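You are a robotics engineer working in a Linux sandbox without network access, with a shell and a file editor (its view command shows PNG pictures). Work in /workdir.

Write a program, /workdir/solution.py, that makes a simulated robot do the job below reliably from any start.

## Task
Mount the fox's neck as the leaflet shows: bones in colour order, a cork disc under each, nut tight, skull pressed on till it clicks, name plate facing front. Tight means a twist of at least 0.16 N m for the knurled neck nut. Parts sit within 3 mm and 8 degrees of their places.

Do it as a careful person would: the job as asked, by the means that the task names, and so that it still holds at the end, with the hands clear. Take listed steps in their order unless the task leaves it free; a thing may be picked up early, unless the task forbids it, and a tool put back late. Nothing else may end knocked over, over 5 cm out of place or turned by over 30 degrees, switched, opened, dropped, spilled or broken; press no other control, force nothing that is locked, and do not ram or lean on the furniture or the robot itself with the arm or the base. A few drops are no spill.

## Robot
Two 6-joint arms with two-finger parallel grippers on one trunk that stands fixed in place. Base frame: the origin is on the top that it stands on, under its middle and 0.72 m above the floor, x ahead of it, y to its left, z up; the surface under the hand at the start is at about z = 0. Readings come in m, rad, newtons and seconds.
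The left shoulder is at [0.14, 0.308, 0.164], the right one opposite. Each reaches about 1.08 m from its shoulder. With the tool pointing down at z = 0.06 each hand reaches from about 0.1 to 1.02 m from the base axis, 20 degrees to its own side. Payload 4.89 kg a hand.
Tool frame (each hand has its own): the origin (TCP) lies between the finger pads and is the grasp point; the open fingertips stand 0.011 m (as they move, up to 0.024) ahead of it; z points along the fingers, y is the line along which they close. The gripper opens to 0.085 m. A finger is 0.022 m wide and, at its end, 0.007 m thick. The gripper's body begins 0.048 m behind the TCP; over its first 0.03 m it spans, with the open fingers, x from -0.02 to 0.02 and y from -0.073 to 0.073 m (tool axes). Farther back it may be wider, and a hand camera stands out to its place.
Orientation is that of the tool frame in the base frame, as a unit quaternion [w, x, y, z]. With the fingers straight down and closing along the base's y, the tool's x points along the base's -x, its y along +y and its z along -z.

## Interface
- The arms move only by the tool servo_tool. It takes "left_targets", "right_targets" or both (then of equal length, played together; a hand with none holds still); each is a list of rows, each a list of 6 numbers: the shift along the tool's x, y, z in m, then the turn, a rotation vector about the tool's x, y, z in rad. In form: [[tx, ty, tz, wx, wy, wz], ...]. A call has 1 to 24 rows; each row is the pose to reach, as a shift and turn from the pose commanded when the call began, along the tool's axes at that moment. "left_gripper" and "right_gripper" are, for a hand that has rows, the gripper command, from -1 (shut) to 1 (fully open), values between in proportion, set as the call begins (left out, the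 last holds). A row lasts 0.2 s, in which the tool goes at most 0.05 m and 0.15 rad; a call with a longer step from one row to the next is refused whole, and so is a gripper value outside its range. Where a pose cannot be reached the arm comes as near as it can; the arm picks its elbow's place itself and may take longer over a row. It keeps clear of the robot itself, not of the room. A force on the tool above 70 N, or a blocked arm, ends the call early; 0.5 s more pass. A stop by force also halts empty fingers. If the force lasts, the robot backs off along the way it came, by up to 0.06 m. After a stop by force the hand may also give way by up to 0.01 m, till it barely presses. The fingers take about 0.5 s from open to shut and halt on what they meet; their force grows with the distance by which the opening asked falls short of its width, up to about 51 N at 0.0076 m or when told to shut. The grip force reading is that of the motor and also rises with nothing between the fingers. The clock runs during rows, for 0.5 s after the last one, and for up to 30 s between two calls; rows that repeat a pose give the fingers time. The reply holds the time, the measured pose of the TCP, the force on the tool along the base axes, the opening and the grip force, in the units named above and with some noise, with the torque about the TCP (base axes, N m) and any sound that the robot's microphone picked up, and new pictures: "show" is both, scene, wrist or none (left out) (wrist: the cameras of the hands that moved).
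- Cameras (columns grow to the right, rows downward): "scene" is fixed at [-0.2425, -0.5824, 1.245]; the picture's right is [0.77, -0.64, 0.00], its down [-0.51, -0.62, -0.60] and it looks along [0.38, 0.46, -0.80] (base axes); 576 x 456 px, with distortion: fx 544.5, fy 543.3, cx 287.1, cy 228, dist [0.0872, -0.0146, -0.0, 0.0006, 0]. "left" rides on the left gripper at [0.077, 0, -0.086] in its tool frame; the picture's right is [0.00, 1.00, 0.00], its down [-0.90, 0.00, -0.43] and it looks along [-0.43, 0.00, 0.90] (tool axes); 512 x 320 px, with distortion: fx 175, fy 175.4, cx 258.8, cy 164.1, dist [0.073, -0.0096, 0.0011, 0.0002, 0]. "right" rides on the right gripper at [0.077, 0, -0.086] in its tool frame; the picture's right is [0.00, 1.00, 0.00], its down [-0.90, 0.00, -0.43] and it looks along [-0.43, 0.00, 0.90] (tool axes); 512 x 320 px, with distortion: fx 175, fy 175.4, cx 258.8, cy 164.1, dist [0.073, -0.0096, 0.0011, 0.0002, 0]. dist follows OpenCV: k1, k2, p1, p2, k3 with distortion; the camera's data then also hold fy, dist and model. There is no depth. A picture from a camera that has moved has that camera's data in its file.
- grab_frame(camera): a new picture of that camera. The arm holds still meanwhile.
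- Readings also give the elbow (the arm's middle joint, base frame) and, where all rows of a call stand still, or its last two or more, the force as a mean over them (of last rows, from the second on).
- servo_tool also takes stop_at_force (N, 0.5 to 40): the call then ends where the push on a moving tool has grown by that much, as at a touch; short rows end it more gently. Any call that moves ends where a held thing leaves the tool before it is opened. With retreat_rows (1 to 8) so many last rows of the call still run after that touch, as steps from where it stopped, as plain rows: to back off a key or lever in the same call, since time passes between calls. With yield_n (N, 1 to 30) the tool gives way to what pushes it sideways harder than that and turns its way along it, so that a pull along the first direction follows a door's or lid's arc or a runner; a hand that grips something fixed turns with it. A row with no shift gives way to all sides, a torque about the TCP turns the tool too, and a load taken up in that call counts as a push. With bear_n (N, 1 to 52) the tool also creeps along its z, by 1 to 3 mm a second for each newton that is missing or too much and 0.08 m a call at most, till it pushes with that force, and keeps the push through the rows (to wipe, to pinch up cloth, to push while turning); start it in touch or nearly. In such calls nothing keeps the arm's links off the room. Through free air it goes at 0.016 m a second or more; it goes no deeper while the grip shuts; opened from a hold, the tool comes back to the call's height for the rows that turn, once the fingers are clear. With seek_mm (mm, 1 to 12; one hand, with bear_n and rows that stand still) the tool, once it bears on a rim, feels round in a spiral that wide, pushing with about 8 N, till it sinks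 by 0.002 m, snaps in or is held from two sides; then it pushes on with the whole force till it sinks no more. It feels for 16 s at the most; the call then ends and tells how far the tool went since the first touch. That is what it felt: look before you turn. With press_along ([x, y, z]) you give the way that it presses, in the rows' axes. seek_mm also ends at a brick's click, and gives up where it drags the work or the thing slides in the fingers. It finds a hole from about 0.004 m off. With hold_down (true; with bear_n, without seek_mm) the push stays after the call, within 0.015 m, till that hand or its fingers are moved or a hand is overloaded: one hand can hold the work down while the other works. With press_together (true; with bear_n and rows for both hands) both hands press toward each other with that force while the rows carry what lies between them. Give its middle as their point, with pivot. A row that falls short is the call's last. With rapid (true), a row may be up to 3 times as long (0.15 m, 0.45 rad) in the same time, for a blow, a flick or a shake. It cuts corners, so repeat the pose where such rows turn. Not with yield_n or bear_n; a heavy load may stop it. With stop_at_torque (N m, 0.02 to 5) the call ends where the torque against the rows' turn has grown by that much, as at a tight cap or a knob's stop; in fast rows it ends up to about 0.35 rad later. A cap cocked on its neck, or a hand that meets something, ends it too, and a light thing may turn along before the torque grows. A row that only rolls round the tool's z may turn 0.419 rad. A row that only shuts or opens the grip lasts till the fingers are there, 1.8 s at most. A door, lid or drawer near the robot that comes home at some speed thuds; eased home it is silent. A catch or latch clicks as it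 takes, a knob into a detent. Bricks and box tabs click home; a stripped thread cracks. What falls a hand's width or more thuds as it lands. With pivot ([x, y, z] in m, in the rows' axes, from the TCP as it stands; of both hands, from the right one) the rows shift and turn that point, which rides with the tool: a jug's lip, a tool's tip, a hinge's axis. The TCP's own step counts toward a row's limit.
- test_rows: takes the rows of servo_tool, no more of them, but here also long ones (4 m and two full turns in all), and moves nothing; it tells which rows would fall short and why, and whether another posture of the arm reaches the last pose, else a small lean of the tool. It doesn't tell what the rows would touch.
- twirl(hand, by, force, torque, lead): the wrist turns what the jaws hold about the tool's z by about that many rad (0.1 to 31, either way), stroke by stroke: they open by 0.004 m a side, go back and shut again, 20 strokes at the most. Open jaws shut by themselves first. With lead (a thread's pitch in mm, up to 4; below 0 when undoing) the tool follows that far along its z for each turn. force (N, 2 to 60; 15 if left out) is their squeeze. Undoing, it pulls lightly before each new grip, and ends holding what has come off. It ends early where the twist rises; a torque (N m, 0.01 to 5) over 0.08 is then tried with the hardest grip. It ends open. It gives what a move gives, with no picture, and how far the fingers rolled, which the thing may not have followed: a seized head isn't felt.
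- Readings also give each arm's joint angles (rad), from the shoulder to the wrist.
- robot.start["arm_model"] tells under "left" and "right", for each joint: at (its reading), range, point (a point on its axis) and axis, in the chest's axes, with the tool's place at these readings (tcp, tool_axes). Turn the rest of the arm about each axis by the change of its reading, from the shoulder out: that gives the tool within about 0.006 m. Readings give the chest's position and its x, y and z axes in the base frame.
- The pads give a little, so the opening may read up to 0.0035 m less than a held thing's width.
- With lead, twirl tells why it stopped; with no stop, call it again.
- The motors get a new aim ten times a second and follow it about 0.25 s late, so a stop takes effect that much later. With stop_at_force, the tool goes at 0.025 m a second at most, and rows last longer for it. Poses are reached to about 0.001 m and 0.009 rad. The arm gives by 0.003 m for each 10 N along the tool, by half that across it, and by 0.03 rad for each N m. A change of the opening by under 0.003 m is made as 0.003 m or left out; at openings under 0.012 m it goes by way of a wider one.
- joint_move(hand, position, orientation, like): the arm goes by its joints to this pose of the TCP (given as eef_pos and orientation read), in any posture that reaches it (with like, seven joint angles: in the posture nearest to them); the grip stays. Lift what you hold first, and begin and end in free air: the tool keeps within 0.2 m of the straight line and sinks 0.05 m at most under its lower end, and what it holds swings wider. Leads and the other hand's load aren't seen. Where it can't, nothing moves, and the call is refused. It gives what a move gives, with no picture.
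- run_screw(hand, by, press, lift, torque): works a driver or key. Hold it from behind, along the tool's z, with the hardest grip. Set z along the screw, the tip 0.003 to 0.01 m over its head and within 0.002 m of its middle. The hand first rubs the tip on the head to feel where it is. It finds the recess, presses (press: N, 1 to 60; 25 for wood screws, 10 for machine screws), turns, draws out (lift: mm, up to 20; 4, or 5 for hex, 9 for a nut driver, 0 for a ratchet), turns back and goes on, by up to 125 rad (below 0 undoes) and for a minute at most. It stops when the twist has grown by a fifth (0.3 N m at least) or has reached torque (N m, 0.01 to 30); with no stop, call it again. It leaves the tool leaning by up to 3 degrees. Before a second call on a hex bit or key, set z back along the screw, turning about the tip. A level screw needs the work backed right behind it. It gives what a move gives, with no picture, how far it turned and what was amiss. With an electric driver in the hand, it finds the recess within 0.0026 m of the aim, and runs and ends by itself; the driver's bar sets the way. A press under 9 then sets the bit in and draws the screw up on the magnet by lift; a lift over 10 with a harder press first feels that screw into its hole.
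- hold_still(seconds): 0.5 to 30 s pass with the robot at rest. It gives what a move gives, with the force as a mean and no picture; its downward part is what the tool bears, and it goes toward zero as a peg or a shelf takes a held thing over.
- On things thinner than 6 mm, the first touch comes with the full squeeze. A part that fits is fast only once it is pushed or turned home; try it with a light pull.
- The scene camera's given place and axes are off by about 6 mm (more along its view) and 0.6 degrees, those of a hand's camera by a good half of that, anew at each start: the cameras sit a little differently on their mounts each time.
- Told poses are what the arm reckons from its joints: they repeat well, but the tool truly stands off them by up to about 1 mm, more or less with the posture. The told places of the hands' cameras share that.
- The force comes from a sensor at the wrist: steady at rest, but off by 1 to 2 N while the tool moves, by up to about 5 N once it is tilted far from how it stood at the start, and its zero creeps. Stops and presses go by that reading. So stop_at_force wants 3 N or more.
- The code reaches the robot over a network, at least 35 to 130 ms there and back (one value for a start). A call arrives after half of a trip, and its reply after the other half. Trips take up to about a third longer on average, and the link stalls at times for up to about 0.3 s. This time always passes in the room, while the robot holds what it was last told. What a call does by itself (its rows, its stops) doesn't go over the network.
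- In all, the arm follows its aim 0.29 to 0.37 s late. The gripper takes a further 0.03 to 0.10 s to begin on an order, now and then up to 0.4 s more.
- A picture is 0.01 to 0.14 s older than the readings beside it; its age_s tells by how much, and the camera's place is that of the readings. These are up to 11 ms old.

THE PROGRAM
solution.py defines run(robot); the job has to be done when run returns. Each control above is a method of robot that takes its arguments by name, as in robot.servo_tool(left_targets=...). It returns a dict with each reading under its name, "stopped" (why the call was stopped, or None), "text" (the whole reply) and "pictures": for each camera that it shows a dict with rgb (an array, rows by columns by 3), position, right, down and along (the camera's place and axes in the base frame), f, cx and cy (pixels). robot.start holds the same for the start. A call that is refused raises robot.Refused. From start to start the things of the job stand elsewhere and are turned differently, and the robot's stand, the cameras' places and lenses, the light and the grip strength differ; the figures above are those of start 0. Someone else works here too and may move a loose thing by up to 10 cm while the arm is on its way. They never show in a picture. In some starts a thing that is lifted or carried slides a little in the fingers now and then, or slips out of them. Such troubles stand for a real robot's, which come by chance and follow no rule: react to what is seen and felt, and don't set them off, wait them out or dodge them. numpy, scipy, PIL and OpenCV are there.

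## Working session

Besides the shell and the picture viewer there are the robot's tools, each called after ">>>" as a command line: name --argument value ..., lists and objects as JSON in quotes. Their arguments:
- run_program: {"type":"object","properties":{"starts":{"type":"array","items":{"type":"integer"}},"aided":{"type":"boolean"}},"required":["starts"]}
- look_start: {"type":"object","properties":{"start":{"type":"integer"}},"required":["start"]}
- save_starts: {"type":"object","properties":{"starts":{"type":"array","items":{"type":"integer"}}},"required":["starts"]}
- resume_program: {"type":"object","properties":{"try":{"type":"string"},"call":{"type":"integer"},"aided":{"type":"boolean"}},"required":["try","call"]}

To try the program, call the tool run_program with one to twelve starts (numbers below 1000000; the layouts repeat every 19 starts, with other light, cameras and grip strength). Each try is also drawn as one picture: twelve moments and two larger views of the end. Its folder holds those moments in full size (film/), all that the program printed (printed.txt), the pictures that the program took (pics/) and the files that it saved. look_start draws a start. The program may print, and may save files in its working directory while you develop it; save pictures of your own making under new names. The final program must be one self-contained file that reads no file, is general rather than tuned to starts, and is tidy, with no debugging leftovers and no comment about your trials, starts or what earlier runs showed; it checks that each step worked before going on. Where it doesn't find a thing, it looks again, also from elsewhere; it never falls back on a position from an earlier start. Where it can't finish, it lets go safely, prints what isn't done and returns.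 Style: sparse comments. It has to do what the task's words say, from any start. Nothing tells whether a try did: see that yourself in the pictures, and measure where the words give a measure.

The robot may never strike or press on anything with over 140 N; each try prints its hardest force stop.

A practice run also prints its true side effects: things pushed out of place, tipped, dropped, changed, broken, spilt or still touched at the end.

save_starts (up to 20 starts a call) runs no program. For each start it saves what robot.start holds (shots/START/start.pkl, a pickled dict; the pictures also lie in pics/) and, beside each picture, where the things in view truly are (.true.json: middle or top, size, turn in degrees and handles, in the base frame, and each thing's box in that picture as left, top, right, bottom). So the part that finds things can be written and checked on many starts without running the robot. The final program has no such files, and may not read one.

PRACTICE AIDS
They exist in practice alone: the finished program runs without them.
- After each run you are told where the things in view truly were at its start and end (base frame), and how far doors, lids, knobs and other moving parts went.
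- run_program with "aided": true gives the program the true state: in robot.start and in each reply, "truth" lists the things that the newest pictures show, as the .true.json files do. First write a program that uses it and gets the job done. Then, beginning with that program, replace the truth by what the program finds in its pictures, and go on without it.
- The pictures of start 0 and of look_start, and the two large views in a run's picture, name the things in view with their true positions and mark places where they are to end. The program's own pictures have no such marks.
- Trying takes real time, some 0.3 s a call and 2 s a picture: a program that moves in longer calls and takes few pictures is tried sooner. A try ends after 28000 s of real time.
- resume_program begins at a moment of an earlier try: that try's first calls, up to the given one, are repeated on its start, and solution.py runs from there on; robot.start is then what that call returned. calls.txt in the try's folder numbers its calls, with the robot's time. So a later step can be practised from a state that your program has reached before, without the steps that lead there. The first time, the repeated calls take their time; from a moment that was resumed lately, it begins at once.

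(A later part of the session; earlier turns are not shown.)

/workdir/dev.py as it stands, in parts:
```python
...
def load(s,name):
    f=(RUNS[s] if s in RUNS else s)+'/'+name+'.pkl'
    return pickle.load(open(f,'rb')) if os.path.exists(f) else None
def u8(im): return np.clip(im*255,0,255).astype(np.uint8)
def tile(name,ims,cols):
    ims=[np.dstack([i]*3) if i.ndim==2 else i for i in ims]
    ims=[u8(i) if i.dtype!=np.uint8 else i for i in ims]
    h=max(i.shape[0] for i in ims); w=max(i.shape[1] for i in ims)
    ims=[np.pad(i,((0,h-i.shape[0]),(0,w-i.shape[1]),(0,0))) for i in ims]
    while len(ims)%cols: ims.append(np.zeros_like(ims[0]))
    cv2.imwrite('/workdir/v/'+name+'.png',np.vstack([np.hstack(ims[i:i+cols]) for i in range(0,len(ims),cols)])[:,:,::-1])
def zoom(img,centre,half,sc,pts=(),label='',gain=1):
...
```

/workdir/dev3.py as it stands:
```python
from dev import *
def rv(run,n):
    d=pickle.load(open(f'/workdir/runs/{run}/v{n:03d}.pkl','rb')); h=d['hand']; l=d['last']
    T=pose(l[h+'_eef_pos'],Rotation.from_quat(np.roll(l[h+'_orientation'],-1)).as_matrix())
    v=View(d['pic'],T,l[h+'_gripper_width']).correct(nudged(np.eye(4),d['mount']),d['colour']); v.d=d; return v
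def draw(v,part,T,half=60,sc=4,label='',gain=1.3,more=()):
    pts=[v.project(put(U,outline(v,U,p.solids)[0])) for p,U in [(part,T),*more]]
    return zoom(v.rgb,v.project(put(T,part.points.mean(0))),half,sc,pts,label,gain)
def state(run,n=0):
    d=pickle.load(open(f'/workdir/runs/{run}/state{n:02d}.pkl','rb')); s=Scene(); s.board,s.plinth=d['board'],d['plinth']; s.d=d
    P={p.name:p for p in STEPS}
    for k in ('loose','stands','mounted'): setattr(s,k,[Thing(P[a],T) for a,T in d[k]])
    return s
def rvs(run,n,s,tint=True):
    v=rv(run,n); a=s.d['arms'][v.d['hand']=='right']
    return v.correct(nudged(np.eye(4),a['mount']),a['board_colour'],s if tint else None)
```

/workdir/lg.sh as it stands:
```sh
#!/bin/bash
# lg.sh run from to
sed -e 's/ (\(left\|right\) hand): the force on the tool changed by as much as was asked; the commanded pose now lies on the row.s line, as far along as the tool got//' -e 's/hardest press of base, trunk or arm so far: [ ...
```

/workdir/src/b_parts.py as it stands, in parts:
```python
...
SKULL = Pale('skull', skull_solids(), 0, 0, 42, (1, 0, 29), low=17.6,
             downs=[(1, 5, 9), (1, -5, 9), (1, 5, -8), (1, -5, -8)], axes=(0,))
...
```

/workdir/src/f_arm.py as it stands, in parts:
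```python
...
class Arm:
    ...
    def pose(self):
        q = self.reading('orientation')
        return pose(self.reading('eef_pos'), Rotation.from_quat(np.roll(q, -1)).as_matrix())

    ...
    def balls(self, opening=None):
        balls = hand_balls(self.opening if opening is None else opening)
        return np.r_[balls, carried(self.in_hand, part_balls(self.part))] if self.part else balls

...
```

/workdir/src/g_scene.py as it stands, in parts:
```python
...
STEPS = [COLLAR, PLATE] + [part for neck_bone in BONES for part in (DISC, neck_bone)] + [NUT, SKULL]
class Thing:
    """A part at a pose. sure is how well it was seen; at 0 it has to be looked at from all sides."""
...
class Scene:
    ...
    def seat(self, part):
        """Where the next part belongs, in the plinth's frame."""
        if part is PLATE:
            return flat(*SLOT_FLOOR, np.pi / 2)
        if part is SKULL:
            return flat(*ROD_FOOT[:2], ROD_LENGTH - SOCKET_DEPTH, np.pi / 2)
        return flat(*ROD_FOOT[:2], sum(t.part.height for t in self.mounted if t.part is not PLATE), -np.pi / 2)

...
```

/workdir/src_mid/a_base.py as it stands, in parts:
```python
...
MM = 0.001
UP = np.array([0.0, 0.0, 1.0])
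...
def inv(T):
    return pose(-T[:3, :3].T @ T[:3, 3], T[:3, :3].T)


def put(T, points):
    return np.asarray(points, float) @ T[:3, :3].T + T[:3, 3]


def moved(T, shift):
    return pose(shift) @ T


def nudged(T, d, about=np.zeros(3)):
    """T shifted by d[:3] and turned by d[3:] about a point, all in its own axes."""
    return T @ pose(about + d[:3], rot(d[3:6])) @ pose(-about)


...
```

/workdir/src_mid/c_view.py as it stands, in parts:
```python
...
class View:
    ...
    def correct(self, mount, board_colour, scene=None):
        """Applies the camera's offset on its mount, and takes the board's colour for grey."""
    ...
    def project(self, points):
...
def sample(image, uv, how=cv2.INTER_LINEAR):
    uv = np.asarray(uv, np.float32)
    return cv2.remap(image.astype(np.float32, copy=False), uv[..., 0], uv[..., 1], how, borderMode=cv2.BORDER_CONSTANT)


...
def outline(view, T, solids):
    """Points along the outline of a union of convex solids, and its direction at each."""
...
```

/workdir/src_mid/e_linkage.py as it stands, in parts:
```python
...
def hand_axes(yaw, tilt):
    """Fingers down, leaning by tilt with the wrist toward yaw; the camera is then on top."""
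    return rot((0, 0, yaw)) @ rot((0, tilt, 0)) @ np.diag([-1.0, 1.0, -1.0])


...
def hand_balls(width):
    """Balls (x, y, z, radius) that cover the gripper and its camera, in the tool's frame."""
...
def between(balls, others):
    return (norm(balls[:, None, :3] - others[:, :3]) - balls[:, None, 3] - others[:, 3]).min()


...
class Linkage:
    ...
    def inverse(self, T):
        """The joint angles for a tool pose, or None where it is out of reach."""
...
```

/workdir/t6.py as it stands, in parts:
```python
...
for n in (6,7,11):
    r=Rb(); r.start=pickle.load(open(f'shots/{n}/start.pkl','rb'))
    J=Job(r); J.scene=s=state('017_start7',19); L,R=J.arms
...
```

```bash
cd /workdir && cat dev.py | head -40 && cat sub.py && cat > t7.py <<'E'
from dev import *
import glob
class C: pass
def arm(n,side):
    c=C(); c.reply=pickle.load(open(f'shots/{n}/start.pkl','rb')); return Arm(c,side)
def rep(a,T,name):
    q=a.linkage.inverse(T); L=a.linkage.balls(q,hand_balls(.085))
    print(name,np.round(q,2),'hand-fore %.1f'%(1e3*between(L[5],L[2])),'hand-w1 %.1f'%(1e3*between(L[5][:-4],L[3])),'base %.1f upper %.1f'%(1e3*between(np.concatenate(L[4:]),L[0]),1e3*between(np.concatenate(L[4:]),L[1])), 'w1-upper %.1f w1-base %.1f'%(1e3*between(L[3],L[1]),1e3*between(L[3],L[0])))
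np.set_printoptions(precision=2)
l,r=arm(0,'left'),arm(0,'right')
for a,p in [(l,(339,395,95)),(l,(319,336,88)),(l,(346,431,86)),(r,(320,-321,94))]: rep(a,pose(np.array(p)*MM,hand_axes(0,-.3)),'bad')
for a,p in [(l,(450,57,101)),(l,(193,110,100)),(l,(462,66,103))]: rep(a,pose(np.array(p)*MM,hand_axes(0,-.3)),'ok ')
for y in (-2.1,0,2.1):
  for t in (-.3,0,.87):
    for p in [(150,317,110),(231,269,138)]:
        try: rep(l,pose(np.array(p)*MM,hand_axes(y,t)),f'sh {p} {y} {t}')
        except Exception as e: pass
for p in [(220,275,20),(220,335,20),(220,395,20)]:
    for y in (.6,): rep(l,pose(np.array(p)*MM,hand_axes(y,.87)),'disc')
for p in [(215,-303,20),(215,-389,20),(215,-206,20)]:
    for y in (1.57,): rep(r,pose(np.array(p)*MM,hand_axes(y,.87)),'bone')
E
python3 t7.py | head -40; grep -h -B3 -e '1323.1 l 10' -e '2578.0 l 9' runs/017_start*/log.txt | cut -c1-110
```

```text
import glob,pickle,os
def source(): return ''.join(open(f).read() for f in sorted(glob.glob('/workdir/src/*.py')))
exec(compile(source(),'src','exec'))
np.set_printoptions(precision=2,suppress=True,linewidth=200)
RUNS={s:f'/workdir/runs/012_start{s}' for s in (0,2,4,6,7,9,14)}; RUNS[8]='/workdir/runs/011_start8'
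def load(s,name):
    f=(RUNS[s] if s in RUNS else s)+'/'+name+'.pkl'
    return pickle.load(open(f,'rb')) if os.path.exists(f) else None
def u8(im): return np.clip(im*255,0,255).astype(np.uint8)
def tile(name,ims,cols):
    ims=[np.dstack([i]*3) if i.ndim==2 else i for i in ims]
    ims=[u8(i) if i.dtype!=np.uint8 else i for i in ims]
    h=max(i.shape[0] for i in ims); w=max(i.shape[1] for i in ims)
    ims=[np.pad(i,((0,h-i.shape[0]),(0,w-i.shape[1]),(0,0))) for i in ims]
    while len(ims)%cols: ims.append(np.zeros_like(ims[0]))
    cv2.imwrite('/workdir/v/'+name+'.png',np.vstack([np.hstack(ims[i:i+cols]) for i in range(0,len(ims),cols)])[:,:,::-1])
def zoom(img,centre,half,sc,pts=(),label='',gain=1):
    hx,hy=(half,half) if np.isscalar(half) else half
    M=np.array([[sc,0,(hx-centre[0])*sc],[0,sc,(hy-centre[1])*sc]],float)
    im=u8(cv2.warpAffine(img,M,(int(2*hx*sc),int(2*hy*sc)),flags=cv2.INTER_CUBIC)*gain)
    if im.ndim==2: im=np.dstack([im]*3)
    im=np.ascontiguousarray(im)
    for k,p in enumerate(pts):
        for q in np.array(p).reshape(-1,2)@M[:,:2].T+M[:,2]:
            if abs(q).max()<1e4: cv2.circle(im,(int(q[0]*16),int(q[1]*16)),12,[(0,255,255),(255,255,0),(255,0,255),(255,255,255)][k%4],-1,cv2.LINE_AA,4)
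    cv2.putText(im,label,(3,12),0,0.42,(255,255,0),1)
    return im
def sub(p,a,b):
    p='/workdir/src/'+p if not p.startswith('/') else p
    s=open(p).read(); assert s.count(a)==1,(p,a,s.count(a)); open(p,'w').write(s.replace(a,b))
bad [-0.58 -0.74  2.78  2.29  1.41 -0.56] hand-fore 90.9 hand-w1 63.5 base 86.4 upper 51.2 w1-upper 23.4 w1-base 25.4
bad [-0.29 -0.73  2.81  2.37  1.49 -0.28] hand-fore 88.0 hand-w1 61.7 base 83.2 upper 42.9 w1-upper 13.3 w1-base 14.5
bad [-0.72 -0.68  2.79  2.34  1.37 -0.7 ] hand-fore 92.3 hand-w1 65.3 base 92.6 upper 61.8 w1-upper 20.9 w1-base 22.7
bad [-0.2  -0.69  2.78  2.39  1.51 -0.19] hand-fore 87.1 hand-w1 61.7 base 91.4 upper 52.5 w1-upper 21.9 w1-base 23.8
ok  [0.57 0.2  2.14 2.6  1.73 0.55] hand-fore 78.4 hand-w1 63.4 base 337.6 upper 259.6 w1-upper 215.9 w1-base 268.3
ok  [ 0.94 -0.24  2.55  2.49  1.81  0.91] hand-fore 75.2 hand-w1 68.8 base 189.0 upper 153.5 w1-upper 103.5 w1-base 114.1
ok  [0.54 0.2  2.13 2.6  1.72 0.52] hand-fore 78.7 hand-w1 63.2 base 339.6 upper 260.6 w1-upper 216.9 w1-base 270.3
sh (231, 269, 138) -2.1 -0.3 [-0.23 -0.79  2.55  1.55  1.35 -2.35] hand-fore 93.0 hand-w1 71.9 base 79.1 upper 20.7 w1-upper 104.3 w1-base 115.1
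sh (231, 269, 138) -2.1 0 [ 0.1  -0.77  2.57  1.8   1.57 -2.  ] hand-fore 84.8 hand-w1 76.8 base 82.2 upper 56.3 w1-upper 97.3 w1-base 106.2
sh (150, 317, 110) -2.1 0.87 [ 1.05 -0.42  2.64  1.68  2.3  -0.85] hand-fore 17.6 hand-w1 6.6 base 13.0 upper 68.5 w1-upper 75.3 w1-base 81.2
sh (231, 269, 138) -2.1 0.87 [ 0.89 -0.26  2.5   1.83  2.37 -1.04] hand-fore 13.3 hand-w1 2.3 base 92.9 upper 140.8 w1-upper 120.0 w1-base 135.0
sh (231, 269, 138) 0 -0.3 [ 0.15 -1.03  2.71  1.98  1.62  0.15] hand-fore 83.0 hand-w1 61.7 base 77.6 upper 20.7 w1-upper 48.2 w1-base 52.0
sh (231, 269, 138) 0 0 [ 0.1  -0.77  2.57  1.8   1.57  0.1 ] hand-fore 84.8 hand-w1 61.8 base 96.9 upper 48.3 w1-upper 97.3 w1-base 106.2
sh (150, 317, 110) 0 0.87 [-0.12 -0.29  2.48  1.33  1.66 -0.07] hand-fore 81.3 hand-w1 61.9 base 24.5 upper 20.3 w1-upper 123.6 w1-base 139.5
sh (231, 269, 138) 0 0.87 [ 0.05 -0.07  2.22  1.29  1.53  0.03] hand-fore 86.2 hand-w1 62.1 base 119.9 upper 108.6 w1-upper 195.2 w1-base 236.9
sh (150, 317, 110) 2.1 -0.3 [ 0.22 -0.87  2.64  1.56  1.79  2.34] hand-fore 76.1 hand-w1 66.4 base 53.1 upper -2.5 w1-upper 75.1 w1-base 80.9
sh (231, 269, 138) 2.1 -0.3 [ 0.33 -0.48  2.44  1.73  1.76  2.45] hand-fore 77.1 hand-w1 68.5 base 137.4 upper 103.9 w1-upper 137.5 w1-base 157.2
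sh (231, 269, 138) 2.1 0 [ 0.1  -0.77  2.57  1.8   1.57  2.2 ] hand-fore 84.8 hand-w1 73.8 base 117.4 upper 62.4 w1-upper 97.4 w1-base 106.2
disc [-0.31  0.05  2.56  1.76  1.35  0.19] hand-fore 93.1 hand-w1 61.6 base 83.5 upper 55.8 w1-upper 100.5 w1-base 110.2
disc [-0.5   0.04  2.56  1.73  1.5   0.06] hand-fore 87.6 hand-w1 61.9 base 62.9 upper 44.4 w1-upper 100.3 w1-base 109.9
disc [-0.68  0.06  2.54  1.73  1.63 -0.05] hand-fore 82.5 hand-w1 62.0 base 54.2 upper 54.6 w1-upper 107.8 w1-base 119.6
bone [ 0.69  0.13  2.54  2.02  2.2  -0.66] hand-fore 28.2 hand-w1 17.2 base 80.7 upper 142.5 w1-upper 106.1 w1-base 117.5
bone [ 0.42  0.02  2.78  2.35  2.34 -0.96] hand-fore 13.6 hand-w1 2.6 base 26.7 upper 69.7 w1-upper 22.8 w1-base 24.8
bone [ 0.88  0.28  2.28  1.82  2.08 -0.49] hand-fore 45.5 hand-w1 34.5 base 158.5 upper 203.7 w1-upper 181.6 w1-base 216.4
identify skull [(0.13, 0), (0.22, 32), (0.13, 150), (0.14, 150), (0.22, 32), (0.16, 150), (0.13, 32), (0.19, 1
2572.3 l 17 T [248.  188.1 158.8] e [ 0.4 -0.4 -0.3] F [ 0.8 -0.1  0.2] w 84.8
2576.1 l 15 T [238.6 251.7 154.8] e [ 0.4 -0.8 -0.7] F [ 1.2 -0.5  0.2] w 84.8
2578.0 l 9 T [233.3 265.8 151.3] e [ 1.9 -3.7 13. ] F [ 1.2 -0.6  0.8] w 84.8
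--
identify skull [(0.27, 150), (0.24, 32), (0.32, 0), (0.16, 150), (0.32, 32), (0.25, 150), (0.14, 32), (0.3, 0)
1316.9 l 18 T [286.6 172.6 243.3] e [-0.4  0.1 -0.5] F [-0.8 -1.8  0. ] w 85.1
1320.7 l 15 T [175.1 274.5 233.1] e [ 0.3 -0.2 -0.5] F [-0.7 -1.7 -0.5] w 85.1
1323.1 l 10 T [150.8 317.2 154.9] e [ 0.8 -0.2 44.3] F [-0.8 -0.6 -0.3] w 85.1
```

```bash
cd /workdir && for r in 017_start7 017_start11; do ./lg.sh $r 18 19 175 | grep -v view | awk '/^twirl/{f=1} f' | sed -e 's/  */ /g' | cut -c1-190 | tail -n 26 | head -24; echo; done; grep -h twirl runs/016_start{5,6,7}/log.txt | cut -c1-250 | tail -8
```

```text
TROUBLE the nut is not tight 
STEP 18 nut
1106.2 r 18 T [ 349.9 -359.7 300.2] e [-0.1 0.3 0.2] F [0.9 2.2 0.9] w 36.0
1110.9 l 17 T [344.2 194.3 282.6] e [ 0.1 0.2 -0.6] F [ 0.1 -1.9 0.6] w 85.2
1113.0 l 7 T [311.9 99.7 303.6] e [ 0.2 -0.4 -0.9] F [ 0.1 -2. 0.7] w 85.2
1117.4 l 17 T [281.8 84. 299.7] e [ 0.6 -0.1 0.2] F [0.6 0.7 0.6] w 85.2
1119.2 l 5 T [277. 79.2 304.6] e [ 0.8 -0.5 0.1] F [1.3 1.3 0.3] w 85.2
1123.6 l 17 T [307.1 61.3 303.7] e [ 0.3 -0.2 -0.1] F [0.5 0.7 0.1] w 85.2
1125.4 l 5 T [311.8 59.3 303.7] e [ 0.1 0. -0.8] F [ 1.1 0.2 -0.2] w 85.2
sight nut 3 [0.5 0.1 0.5] [0. 0. 0.] 0.45
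1129.8 l 17 T [331.7 418.2 296.2] e [-0.2 -0. 0.2] F [ 1.5 -3.9 0.5] w 85.2
1132.2 l 8 T [269.9 490.2 300.5] e [-0.1 0.2 0.5] F [ 2. -5.3 0.5] w 85.2
1136.6 r 18 T [300.4 79.6 288.8] e [-0.4 -0.6 -0.3] F [ 1.3 1. -0.8] w 36.0
1139.4 r 10 T [300.7 79.6 249. ] e [ 0. -0.4 0. ] F [1.4 1.7 0.2] w 36.0 4
twirl [300.6 80.6 249.4] 0.0 the twist at the wrist rose to the torque asked for
1153.3 r 3 T [300.6 80.6 249.4] e [0. 0. 0.] F [ 1.8 1. -0.2] w 35.5
1154.6 r 3 T [300.6 80.6 249.3] e [-0.2 0.4 0.2] F [0.6 1.4 0.3] w 35.5
1156.2 r 3 T [300.6 80.5 249.4] e [-0.1 0.2 0.2] F [0.5 0.8 0.3] w 25.7
1157.6 r 20 T [300.6 80.5 249.4] e [-0.1 0.2 0.2] F [0.7 1.2 0.2] w 25.7 0.18 stopped in row 5 (right hand): the torque grew by the amount asked; the commanded pose is now 
1159.2 r 3 T [300.6 80.5 249.4] e [0. 0. 0.] F [0.5 1.4 0. ] w 36.5
1161.0 r 5 T [300.3 80. 309.5] e [-0.3 -0.5 0.1] F [ 1.7 1.2 -0.6] w 36.7
1162.7 r 4 T [300.3 80.3 291.3] e [-0.5 0.1 -0.3] F [ 1.3 1.6 -0.2] w 12.5
1164.9 r 7 T [300.4 80.3 266.7] e [-0.2 0.1 0.2] F [ 1.4 0.5 -0.2] w 12.5 4
1167.5 r 15 T [300.9 80. 256.8] e [ 0.3 -0.2 10.3] F [1.4 1.4 0.3] w 12.5 4 stopped in row 10

TROUBLE the nut is not tight 
STEP 18 nut
1269.4 r 18 T [ 349.6 -360.4 300.3] e [-0.4 -0.4 0.3] F [-1.3 0.9 1.1] w 35.9
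1273.6 l 17 T [343.8 194.1 283.1] e [-0.5 0.2 -0.1] F [ 1.1 -0.1 0.2] w 84.8
1275.8 l 7 T [311.2 99.7 305.4] e [-0.7 -0.1 0.9] F [ 0.6 -0.1 0.4] w 84.8
1280.2 l 17 T [280.8 83.4 299.9] e [-0.5 -0.5 0.3] F [0.6 0.3 0.2] w 84.8
1281.9 l 5 T [275.9 79.7 304.6] e [-0.4 0.3 0.1] F [ 0.6 0.7 -0.1] w 84.8
1286.3 l 17 T [307.2 60.9 303.6] e [ 0.3 -0.3 -0.2] F [ 0.6 0.1 -0.3] w 84.8
1288.1 l 5 T [311.6 58.7 304.8] e [-0.3 -0.3 0.3] F [ 1.3 0. -0.1] w 84.8
sight nut 3 [0.4 0.6 0.7] [0. 0. 0.] 0.47
1292.5 l 17 T [332.4 417.8 295.6] e [ 0.4 -0.4 -0.5] F [ 1.7 -1.4 1. ] w 84.8
1294.9 l 8 T [270.2 489.7 299.5] e [ 0.2 -0.3 -0.5] F [ 2. -1.2 1.2] w 84.8
1299.4 r 18 T [300.5 79. 289.1] e [-0.1 -0.3 0. ] F [0.2 0.1 1.5] w 36.4
1302.1 r 10 T [300.5 79.4 248.9] e [-0.1 0.2 -0.2] F [-0.1 0.3 1.6] w 35.9 4
twirl [300.3 79.4 249.2] 0.0 the twist at the wrist rose to the torque asked for
1316.0 r 3 T [300.3 79.4 249.2] e [0. 0. 0.] F [0.1 0.5 1.5] w 35.6
1317.4 r 3 T [300.3 79.4 249.1] e [-0.3 0.1 0. ] F [-0.3 -0.6 1.2] w 35.6
1318.9 r 3 T [300.3 79.4 249.3] e [-0.2 0. 0.2] F [-0.3 -0.7 1.8] w 25.5
1320.5 r 20 T [300.3 79.4 249.3] e [-0.2 0. 0.2] F [-0.1 -0.5 1.6] w 25.5 0.18 stopped in row 5 (right hand): the torque grew by the amount asked; the commanded pose is n
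1322.0 r 3 T [300.3 79.4 249.3] e [0. 0. 0.] F [-0.4 -0.6 1.2] w 36.4
1323.8 r 5 T [300.5 79.3 309. ] e [ 0.2 -0.2 -0.3] F [0.4 0.4 1.9] w 36.4
1325.6 r 4 T [300.2 79.2 291.7] e [-0.4 -0.1 0.2] F [ 0.4 -0.4 2.3] w 12.5
1327.7 r 7 T [300.1 79.4 266.4] e [-0.4 0.1 -0.2] F [ 0.3 -0.2 2. ] w 12.5 4
1330.5 r 15 T [300.9 79.6 255.8] e [0.4 0.3 9.2] F [ 0. -0.5 2. ] w 12.5 4 stopped in row 11

twirl [300.   79.3 247.8] yaw -3.14 ['chest axes: [[1.0, 0.0, 0.0], [0.0, 1.0, 0.0], [0.0, 0.0, 1.0]]', 'fingers rolled: 12.566', 'strokes: 6'] None ['stopped', 'text', 'time_s', 'chest position', 'chest axes', 'fingers rolled', 'strokes', 'pictures'
twirl [298.7  79.6 248.8] yaw 3.05 ['fingers rolled: 0.017', 'strokes: 2', 'stopped: the twist at the wrist rose to the torque asked for'] the twist at the wrist rose to the torque asked for ['stopped', 'text', 'time_s', 'chest position', 'chest axes
twirl [299.7  80.  247.3] yaw 3.13 ['chest axes: [[1.0, 0.0, 0.0], [0.0, 1.0, 0.0], [0.0, 0.0, 1.0]]', 'fingers rolled: 12.566', 'strokes: 6'] None ['stopped', 'text', 'time_s', 'chest position', 'chest axes', 'fingers rolled', 'strokes', 'pictures']
twirl [300.  80. 248.] yaw 3.13 ['chest axes: [[1.0, 0.0, 0.0], [0.0, 1.0, 0.0], [0.0, 0.0, 1.0]]', 'fingers rolled: 12.566', 'strokes: 6'] None ['stopped', 'text', 'time_s', 'chest position', 'chest axes', 'fingers rolled', 'strokes', 'pictures']
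twirl [300.6  80.  247.8] yaw -2.04 ['fingers rolled: 11.798', 'strokes: 7', 'stopped: the twist at the wrist rose to the torque asked for'] the twist at the wrist rose to the torque asked for ['stopped', 'text', 'time_s', 'chest position', 'chest ax
twirl [300.5  80.7 247.5] yaw 3.14 ['chest axes: [[1.0, 0.0, 0.0], [0.0, 1.0, 0.0], [0.0, 0.0, 1.0]]', 'fingers rolled: 12.566', 'strokes: 6'] None ['stopped', 'text', 'time_s', 'chest position', 'chest axes', 'fingers rolled', 'strokes', 'pictures']
twirl [300.5  80.5 246.6] yaw 3.14 ['chest axes: [[1.0, 0.0, 0.0], [0.0, 1.0, 0.0], [0.0, 0.0, 1.0]]', 'fingers rolled: 12.566', 'strokes: 6'] None ['stopped', 'text', 'time_s', 'chest position', 'chest axes', 'fingers rolled', 'strokes', 'pictures']
twirl [300.8  80.4 246.7] yaw -2.05 ['fingers rolled: 11.798', 'strokes: 7', 'stopped: the twist at the wrist rose to the torque asked for'] the twist at the wrist rose to the torque asked for ['stopped', 'text', 'time_s', 'chest position', 'chest ax
```

```bash
cd /workdir && for r in 017_start7 017_start11; do ./lg.sh $r 18 19 175 | grep -v view | grep -B9 'not tight' | sed -e 's/  */ /g' | cut -c1-150; echo; done; python3 - <<'E'
import json,glob
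from dev import *
for r in ('017_start7','017_start11'):
    print(sorted(os.listdir('runs/'+r))[:6])
E
grep -n twirl runs/017_start7/calls.txt | cut -c1-200
```

```text
1023.7 r 3 T [300.2 80.7 247.5] e [0. 0. 0.] F [1.8 1.6 0. ] w 35.5
1024.8 r 2 T [301.5 80.2 248.4] e [ 0.7 0. -0.7] F [ 1.3 1. -0.1] w 35.5
twirl [300.7 80.7 247.9] 11.798 the twist at the wrist rose to the torque asked for
1087.3 r 3 T [300.7 80.7 247.9] e [0. 0. 0.] F [ 1.6 0.8 -0.1] w 35.5
1090.0 r 10 T [300.4 80.1 249.7] e [-0.4 -0.1 0.6] F [ 1.3 1.3 -1.5] w 35.5
1091.6 r 3 T [300.6 80.4 249.9] e [-0.1 0.2 0.6] F [-0.9 4. -1.4] w 25.7
1098.4 r 20 T [300.6 80.4 249.8] e [-0.1 0.2 0.5] F [-2.1 2.3 1.6] w 25.2 0.18
1100.0 r 3 T [301.1 79.9 249.4] e [ 0.4 -0.3 0.1] F [ 0.4 2.1 -0.1] w 36.0
1101.7 r 5 T [300.7 79.9 309.1] e [ 0. -0.2 -0.2] F [ 1.3 0.8 -0.4] w 36.0
TROUBLE the nut is not tight 

1127.0 r 3 T [301.1 79.4 248.8] e [0. 0. 0.] F [-0.2 0.2 1. ] w 35.6
1128.2 r 2 T [300.1 78.9 248.9] e [-0.5 -0.4 -0.2] F [-0.5 0.5 1.3] w 35.6
twirl [301. 79.8 246.7] 11.798 the twist at the wrist rose to the torque asked for
1188.9 r 3 T [301. 79.8 246.7] e [0. 0. 0.] F [-0.2 -0.3 1.1] w 35.6
1191.6 r 10 T [300.3 79.6 249.2] e [-0.3 0.3 0.1] F [-0.1 0.6 1.1] w 35.6
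1193.2 r 3 T [300.3 79.3 249.4] e [-0.2 -0.1 0.3] F [-0.1 -1.5 1.8] w 25.5
1198.7 r 20 T [300.1 79.2 249.4] e [-0.4 -0.2 0.3] F [0.6 0.3 1.5] w 25.2 0.18
1200.3 r 3 T [300.1 79.3 249.3] e [-0.4 -0.1 0.2] F [0.4 0.2 1.2] w 35.9
1202.1 r 5 T [300.1 79.3 309.1] e [-0.4 -0. -0. ] F [ 0.3 -0.4 0.9] w 35.9
TROUBLE the nut is not tight 
--
1237.1 r 18 T [300.3 79.1 288.5] e [-0.3 -0.2 -0.6] F [ 0.8 -0.8 1.2] w 35.9
1239.8 r 10 T [300.3 79.1 248. ] e [-0.2 -0.2 -0.9] F [-0.7 0.2 1.5] w 35.9 4
twirl [300.4 79.2 248.2] 0.0 the twist at the wrist rose to the torque asked for
1253.7 r 3 T [300.4 79.2 248.1] e [ 0. 0. -0.1] F [-0.3 -0.1 2. ] w 35.6
1255.1 r 3 T [300.4 79.2 249.1] e [-0.2 -0.1 0. ] F [-0.4 0.1 1.5] w 35.6
1256.6 r 3 T [300.4 79.2 249.2] e [-0.1 -0.1 0.1] F [-0.4 -0.3 1.8] w 25.5
1261.8 r 20 T [300.2 79.2 249.2] e [-0.3 -0.1 0.1] F [0.3 0.1 1.7] w 25.5 0.18
1263.3 r 3 T [300.2 79.2 249.2] e [-0.3 -0.1 0.1] F [-0.1 -0.2 1.7] w 36.4
1264.9 r 4 T [300.6 79.6 309.3] e [0.1 0.4 0.2] F [ 0.6 -0.8 0.2] w 36.4
TROUBLE the nut is not tight 

['calls.txt', 'film', 'film.png', 'log.txt', 'pics', 'printed.txt']
['calls.txt', 'film', 'film.png', 'log.txt', 'pics', 'printed.txt']
438:438 968.0 s twirl
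441:441 1022.3 s twirl
444:444 1085.7 s twirl
465:465 1151.9 s twirl
```

```bash
cd /workdir && ls runs/022_start6/*.pkl runs/024_start6/*.pkl | tr '\n' ' '; cat skullfit.py | head -40 | cut -c1-200; grep -n -e 'measured closely' -e 'in hand skull' -e 'stand skull' -e 'take skull' runs/016_start1[0135]/log.txt runs/017_start{4,6,7,8,11}/log.txt | cut -c1-150 | head -50
```

```text
runs/022_start6/v001.pkl runs/022_start6/v002.pkl runs/022_start6/v003.pkl runs/022_start6/v004.pkl runs/022_start6/v005.pkl runs/024_start6/v001.pkl runs/024_start6/v002.pkl runs/024_start6/v003.pkl runs/024_start6/v004.pkl from geofit import *
NM='bx bz brx bry brz  s0x s0y s0lo s0hi s1x s1y s1lo s1hi s2x s2y s2lo s2hi  a0x a0y a0z a1x a1y a1z a2x a2y a2z a3x a3y a3z a4x a4y a4z ar'.split()
G=np.array([9.5,27,25,21.5,18, 30,15,12,38, 66,12,10,36, 109,7,14,27,  16,20,20, 25,32,20, 40,34,20, 55,27,20, 63,14,20, 2.7])
def skull(g):
    def sec(x,y,lo,hi):
        r=ring(1,0,16); return np.c_[np.full(16,x),r[:,0]*y,(lo+hi)/2+r[:,1]*(hi-lo)/2]
    so=[egg((g[0],0,g[1]),g[2:5]),np.r_[sec(*g[5:9]),sec(*g[9:13])],np.r_[sec(*g[9:13]),sec(*g[13:17])]]
    for s in (1,-1):
        p=g[17:32].reshape(-1,3)*[1,s,1]
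        so+=[np.r_[egg(a,[g[32]]*3),egg(b,[g[32]]*3)] for a,b in zip(p,p[1:])]
    return [x*MM for x in so]
T0=flat(.43,.140,.012,np.pi/2)
if __name__=='__main__':
    obs=[]
    for s in (0,2,4,6,8,9,14):
        for n in ['l_skull0','l_skull_pre','l_survey','l_survey2','r_survey','r_nut','r_nut1','l_collar','l_disc0','l_disc2','r_rodb0','r_rodb1','r_rodb2','r_rod0','l_rod0','l_slot0','l_plate_out']:
            v=cview(s,n)
            if v and v.inside(v.project(put(T0,[[0,0,.02],[.1,0,.02]])),10).all() and not (n=='l_skull_pre' and 0): obs.append([v,v.rgb.min(2)])
    print(len(obs)); cache={}
    def mk(y):
        k=y.tobytes()
        if k not in cache: cache[k]=skull(G+y)
        return cache[k]
    x,sh=fit(lambda y:[bedges(o[0],o[1],lambda y:T0,mk,y) for o in obs],np.full(len(G),1.5),[5,4,3,3,2,2,1.5,1.5])
    print(np.round(G+x,1).tolist(),sh)
    ims=[]
    for o in [o for o in obs if o[0].s in (0,4)][:16]:
        c=o[0].project(put(T0,[.047,0,.02])); h=int(np.abs(o[0].project(put(T0,np.concatenate(mk(x))))-c).max()*1.1)
        ims.append(zoom(o[0].rgb,c,h,192/h,[bedges(o[0],o[1],lambda y:T0,mk,x)[1]],f'{o[0].s} {o[0].name}',1.2))
    tile('a',ims,4)
runs/016_start10/log.txt:12:stand skull [0.93, 0.39, 0.3, 0.29, 0.28, 0.27, 0.26, 0.25, 0.24, 0.24]
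runs/016_start10/log.txt:580:take skull [430.2 140.2  11.9] [-0.3 -1.2 90. ] turn 0.00 tilt 0.00
runs/016_start10/log.txt:588:in hand skull [0.3 0.6 0.5] [ 0.   0.8 -0.5] 0.62
runs/016_start11/log.txt:12:stand skull [0.79, 0.28, 0.28, 0.27, 0.26, 0.26, 0.25, 0.25, 0.23, 0.22]
runs/016_start11/log.txt:577:take skull [430.  140.2  11.5] [-0.2 -0.6 89.9] turn 0.00 tilt 0.00
runs/016_start11/log.txt:585:in hand skull [-0.1  0.4  0.1] [-0.1 -1.1 -0.4] 0.47
runs/016_start13/log.txt:12:stand skull [0.89, 0.36, 0.3, 0.29, 0.26, 0.25, 0.24, 0.24, 0.23, 0.23]
runs/016_start13/log.txt:586:take skull [429.4 140.6  10.8] [-0.4 -0.8 90.1] turn 0.00 tilt 0.00
runs/016_start13/log.txt:594:in hand skull [0.4 0.3 0.3] [ 0.1 -0.6 -0.3] 0.47
runs/016_start15/log.txt:12:stand skull [0.9, 0.33, 0.31, 0.31, 0.26, 0.26, 0.24, 0.24, 0.24, 0.24]
runs/016_start15/log.txt:585:take skull [429.9 139.8  10.9] [ 0.1 -0.5 90. ] turn 0.00 tilt 0.00
runs/016_start15/log.txt:593:in hand skull [ 0.1 -0.1  0.3] [ 0.  -0.5  0.3] 0.48
runs/017_start4/log.txt:13:stand skull [0.87, 0.33, 0.32, 0.29, 0.29, 0.26, 0.25, 0.24, 0.23, 0.23]
runs/017_start4/log.txt:62:measured closely 0.76
runs/017_start4/log.txt:63:take skull [429.5 139.9  11.8] [-0.1 -0.4 90.1] yaw -1.57 tilt 0.00
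runs/017_start4/log.txt:71:in hand skull [-0.   0.1  0.2] [-0.3 -0.2 -0. ] 0.49
runs/017_start6/log.txt:13:stand skull [0.84, 0.34, 0.28, 0.27, 0.27, 0.26, 0.25, 0.25, 0.24, 0.23]
runs/017_start6/log.txt:60:measured closely 0.81
runs/017_start6/log.txt:61:take skull [429.2 140.3  11. ] [ 0.6 -0.4 90. ] yaw -1.57 tilt 0.01
runs/017_start6/log.txt:89:measured closely 0.82
runs/017_start6/log.txt:90:take skull [432.4 138.3  11. ] [ 0.4 -0.5 93.3] yaw -1.51 tilt 0.01
runs/017_start6/log.txt:121:measured closely 0.80
runs/017_start6/log.txt:122:take skull [431.9 135.1  11.1] [ 0.3 -0.2 94.4] yaw -1.49 tilt 0.01
runs/017_start6/log.txt:130:in hand skull [0.3 0.3 0.3] [-0.  -0.1 -0.8] 0.50
runs/017_start7/log.txt:14:stand skull [0.87, 0.34, 0.34, 0.31, 0.28, 0.28, 0.25, 0.23, 0.23, 0.22]
runs/017_start7/log.txt:97:measured closely 0.51
runs/017_start7/log.txt:664:measured closely 0.80
runs/017_start7/log.txt:665:take skull [407.2 130.6  11.2] [ 0.2 -0.7 80.4] yaw -1.74 tilt 0.01
runs/017_start7/log.txt:673:in hand skull [0.7 0.2 0.4] [-0.2  0.  -0.2] 0.47
runs/017_start8/log.txt:13:stand skull [0.91, 0.39, 0.32, 0.31, 0.29, 0.28, 0.27, 0.26, 0.25, 0.25]
runs/017_start8/log.txt:60:measured closely 0.80
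runs/017_start8/log.txt:61:take skull [429.7 140.6  11.1] [ 0.4 -0.3 90. ] yaw -1.57 tilt 0.01
runs/017_start11/log.txt:14:stand skull [0.81, 0.31, 0.27, 0.27, 0.27, 0.26, 0.25, 0.25, 0.23, 0.23]
runs/017_start11/log.txt:97:measured closely 0.49
runs/017_start11/log.txt:745:measured closely 0.78
runs/017_start11/log.txt:746:take skull [430.2 140.4  11.1] [ 0.4 -0.7 90.2] yaw -1.57 tilt 0.01
runs/017_start11/log.txt:754:in hand skull [-0.1  0.2  0. ] [-0.2 -0.8 -0. ] 0.51
```

```bash
cd /workdir && grep -n -A22 'DROP' runs/017_start8/log.txt | grep -e DROP -e view -e identify -e found | head -20 | cut -c1-200; cat > t8.py <<'E'
from dev3 import *
s=state('017_start6'); seat=s.d['arms'][1]['plinth']@s.seat(SKULL)
ims=[]
for run,n in [('022_start6',1),('022_start6',2),('022_start6',5),('024_start6',3),('024_start6',4),('024_start6',2)]:
    v=rvs(run,n,s); T=moved(seat,UP*.001)
    c=v.project(put(T,[.047,0,.02])); h=int(min(np.abs(v.project(put(T,SKULL.points))-c).max()*1.1,200))
    ims.append(zoom(v.rgb,c,(h,h*.62),256/h,[v.project(put(T,outline(v,T,SKULL.solids)[0]))],f'{run} {n}',1.1))
tile('a',ims,3)
E
python3 t8.py
```

```text
68:DROP skull 0.25 [429.5 140.8 144.1]
72-   view v014
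75-   view v015
78-   view v016
79-identify skull [(0.27, 32), (0.23, 150), (0.25, 0), (0.22, 150), (0.28, 32), (0.24, 32), (0.22, 150), (0.22, 150), (0.2, 31), (0.18, 138), (0.17, 3), (0.16, 153), (0.25, 32), (0.15, 29), (0.25, 146
82-   view v017
84-   view v018
87-   view v019
89-   view v020
```

View /workdir/v/a.png

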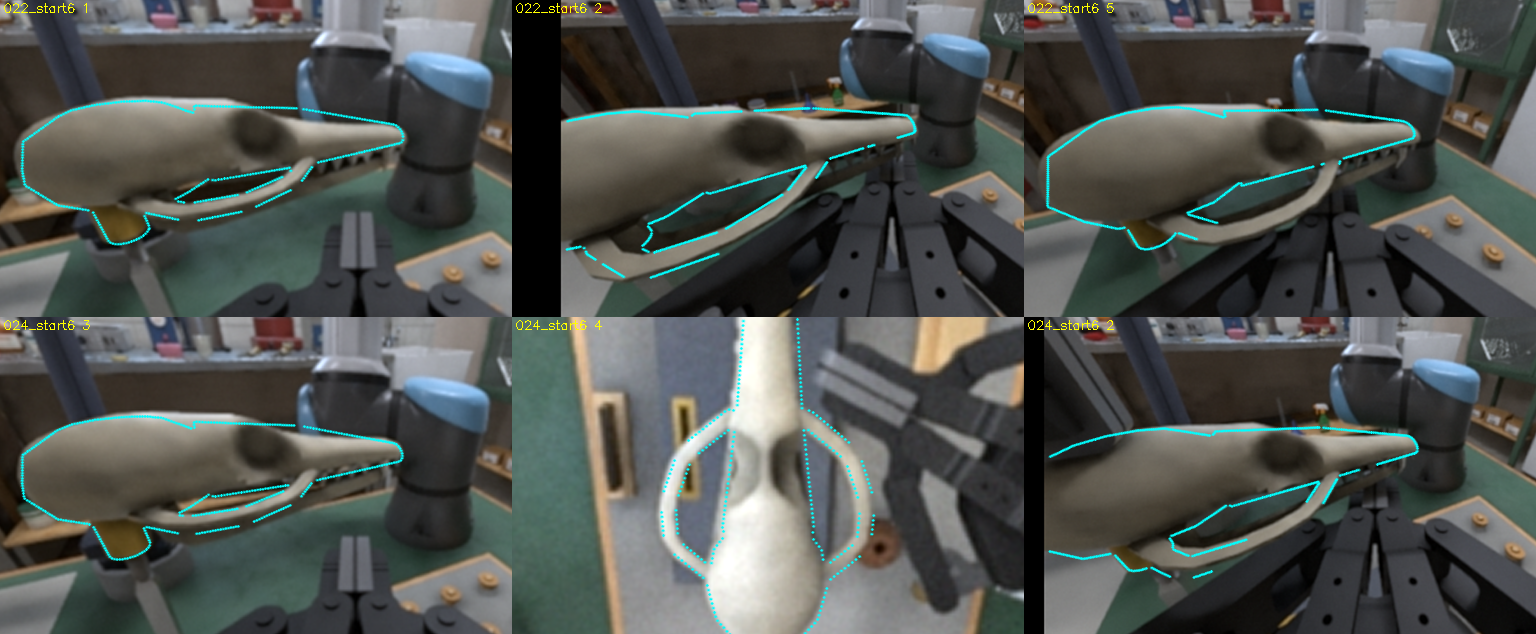

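```bash
cd /workdir && cat > t8.py <<'E'
from dev3 import *
s=state('017_start8')
ims=[]
for n in (14,15,16,17,18,19):
    v=rvs('017_start8',n,s); ims.append(v.rgb)
tile('a',ims,3)
E
python3 t8.py; grep -n -A12 'DROP' runs/017_start8/log.txt | grep -v view | cut -c1-120 | head -12
```

```text
68:DROP skull 0.25 [429.5 140.8 144.1]
69-  97.4 l 4 P [418.7 132.3 189.2] e [ 0.7 -0.2 -0.3] F [-0.2  0.  -0.3] w 53.5 heard: thud
70-TROUBLE it slipped out of the fingers 
71- 100.2 l 9 T [430.9 163.  114.3] e [ 0.2 -0.1 -0.1] F [0.3 0.7 0.3] w 85.1
73- 104.7 l 17 T [400.8 145.2 109.7] e [-0.  -0.2  0.1] F [0.  0.1 0.2] w 85.1
74- 106.5 l 5 T [395.4 142.9 114.8] e [0.3 0.2 0.4] F [-0.9  0.3 -0.1] w 85.1
76- 111.4 l 19 T [426.9 124.3 218.5] e [ 0.1 -0.5 -0.5] F [-0.3 -0.9 -0.4] w 85.1
77- 113.6 l 7 T [430.9 122.1 114.2] e [ 0.2 -0.2 -0.2] F [ 0.1 -1.1  0. ] w 85.1
79-identify skull [(0.27, 32), (0.23, 150), (0.25, 0), (0.22, 150), (0.28, 32), (0.24, 32), (0.22, 150), (0.22, 150), (0
80- 134.8 l 16 T [445.4 225.2 249.9] e [0.1 0.4 0.2] F [ 0.7 -0.7 -0.6] w 85.1Traceback (most recent call last):
  File "/workdir/t8.py", line 2, in <module>
    s=state('017_start8')
  File "/workdir/dev3.py", line 10, in state
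    d=pickle.load(open(f'/workdir/runs/{run}/state{n:02d}.pkl','rb')); s=Scene(); s.board,s.plinth=d['board'],d['plinth']; s.d=d
                  ~~~~^^^^^^^^^^^^^^^^^^^^^^^^^^^^^^^^^^^^^^^^^^^^^^
FileNotFoundError: [Errno 2] No such file or directory: '/workdir/runs/017_start8/state00.pkl'
```

View /workdir/v/a.png

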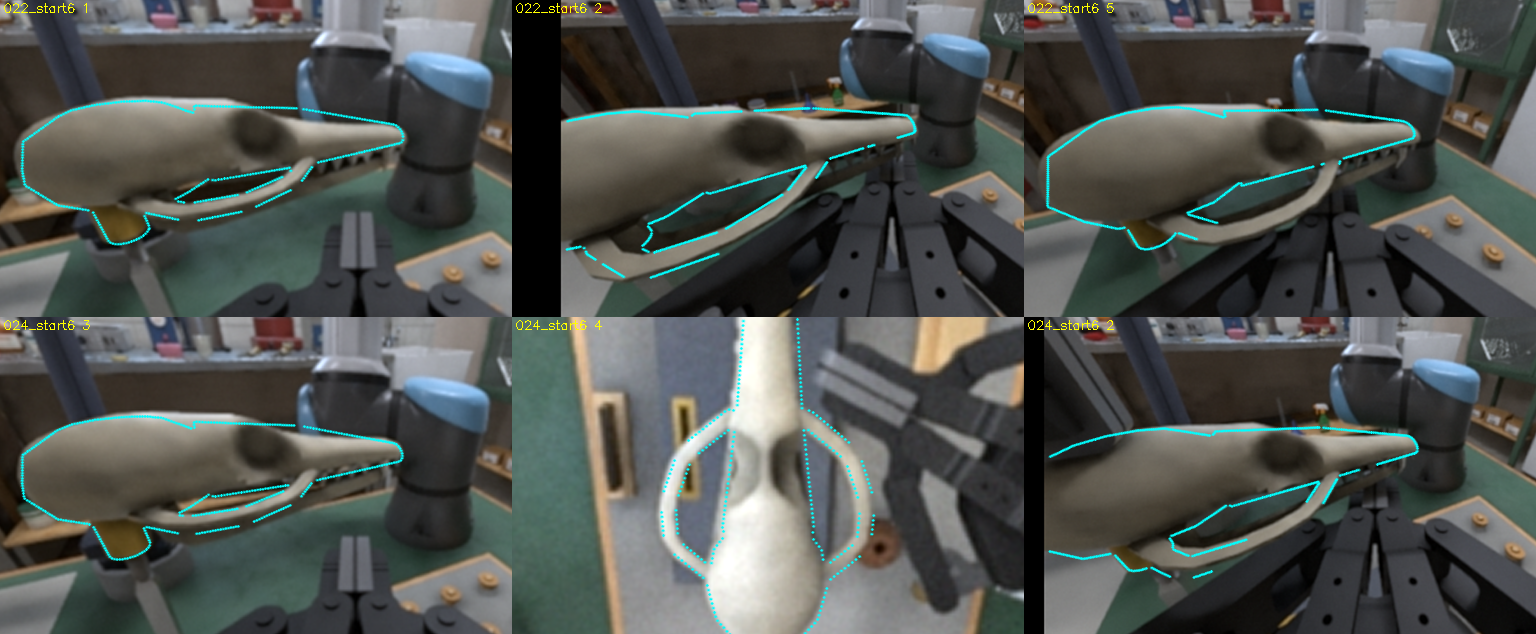

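```bash
cd /workdir && cat >> dev3.py <<'E'
def scene_at(run,n):
    d=pickle.load(open(f'/workdir/runs/{run}/v{n:03d}.pkl','rb'))['scene']; s=Scene(); s.board,s.plinth=d['board'],d['plinth']
    P={p.name:p for p in STEPS}
    for k in ('loose','stands','mounted','misses'): setattr(s,k,[Thing(P[a],T,u) for a,T,u in d[k]])
    return s
def vs(run,n):
    v=rv(run,n); return v.correct(nudged(np.eye(4),v.d['mount']),v.d['colour'],scene_at(run,n))
E
cat > t8.py <<'E'
from dev3 import *
ims=[]
for n in (14,15,16,17,18,19):
    v=vs('017_start8',n); ims.append(v.rgb)
tile('b',ims,3)
E
python3 t8.py && echo ok
```

```text
ok
```

View /workdir/v/b.png

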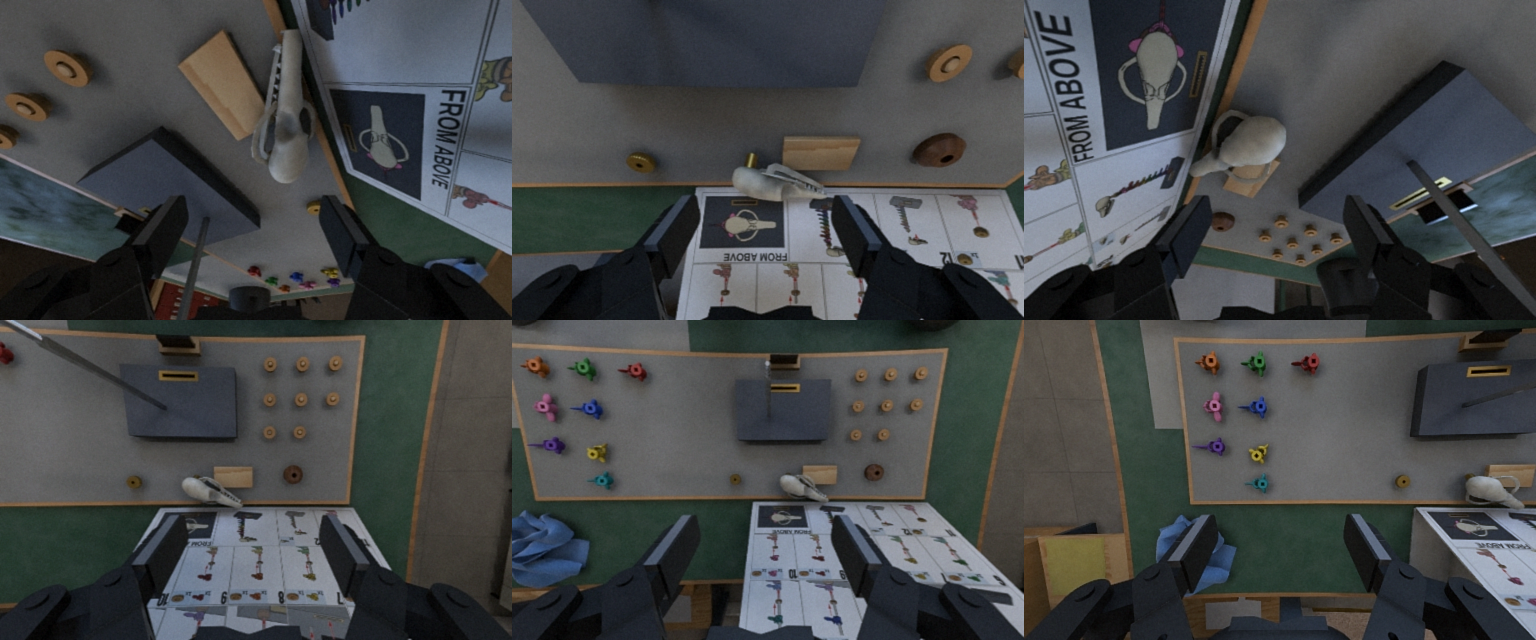

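```bash
cd /workdir && cat > t8.py <<'E'
from dev3 import *
s=state('017_start6'); seat=s.d['arms'][1]['plinth']@s.seat(SKULL)
v=rvs('024_start6',3,s); T=moved(seat,UP*.001)
print(put(inv(T),v.T[:3,3])*1e3)
x,z=np.meshgrid(np.arange(-25,120,.1),np.arange(55,-15,-.1))
im=u8(sample(v.rgb,v.project(put(T,np.dstack([x,0*x,z])*MM)),cv2.INTER_CUBIC).clip(0)**.7*1.3)
for a in range(-20,120,10):
    cv2.putText(im,str(a),((a+25)*10,12),0,.45,(255,255,0),1)
    for b in range(-10,55,10): cv2.circle(im,((a+25)*10,(55-b)*10),2,(0,255,255),-1); cv2.putText(im,str(b),(0,(55-b)*10),0,.45,(255,255,0),1)
tile('c',[im],1)
E
python3 t8.py && echo ok
```

```text
[  36.46 -117.5    71.23]
ok
```

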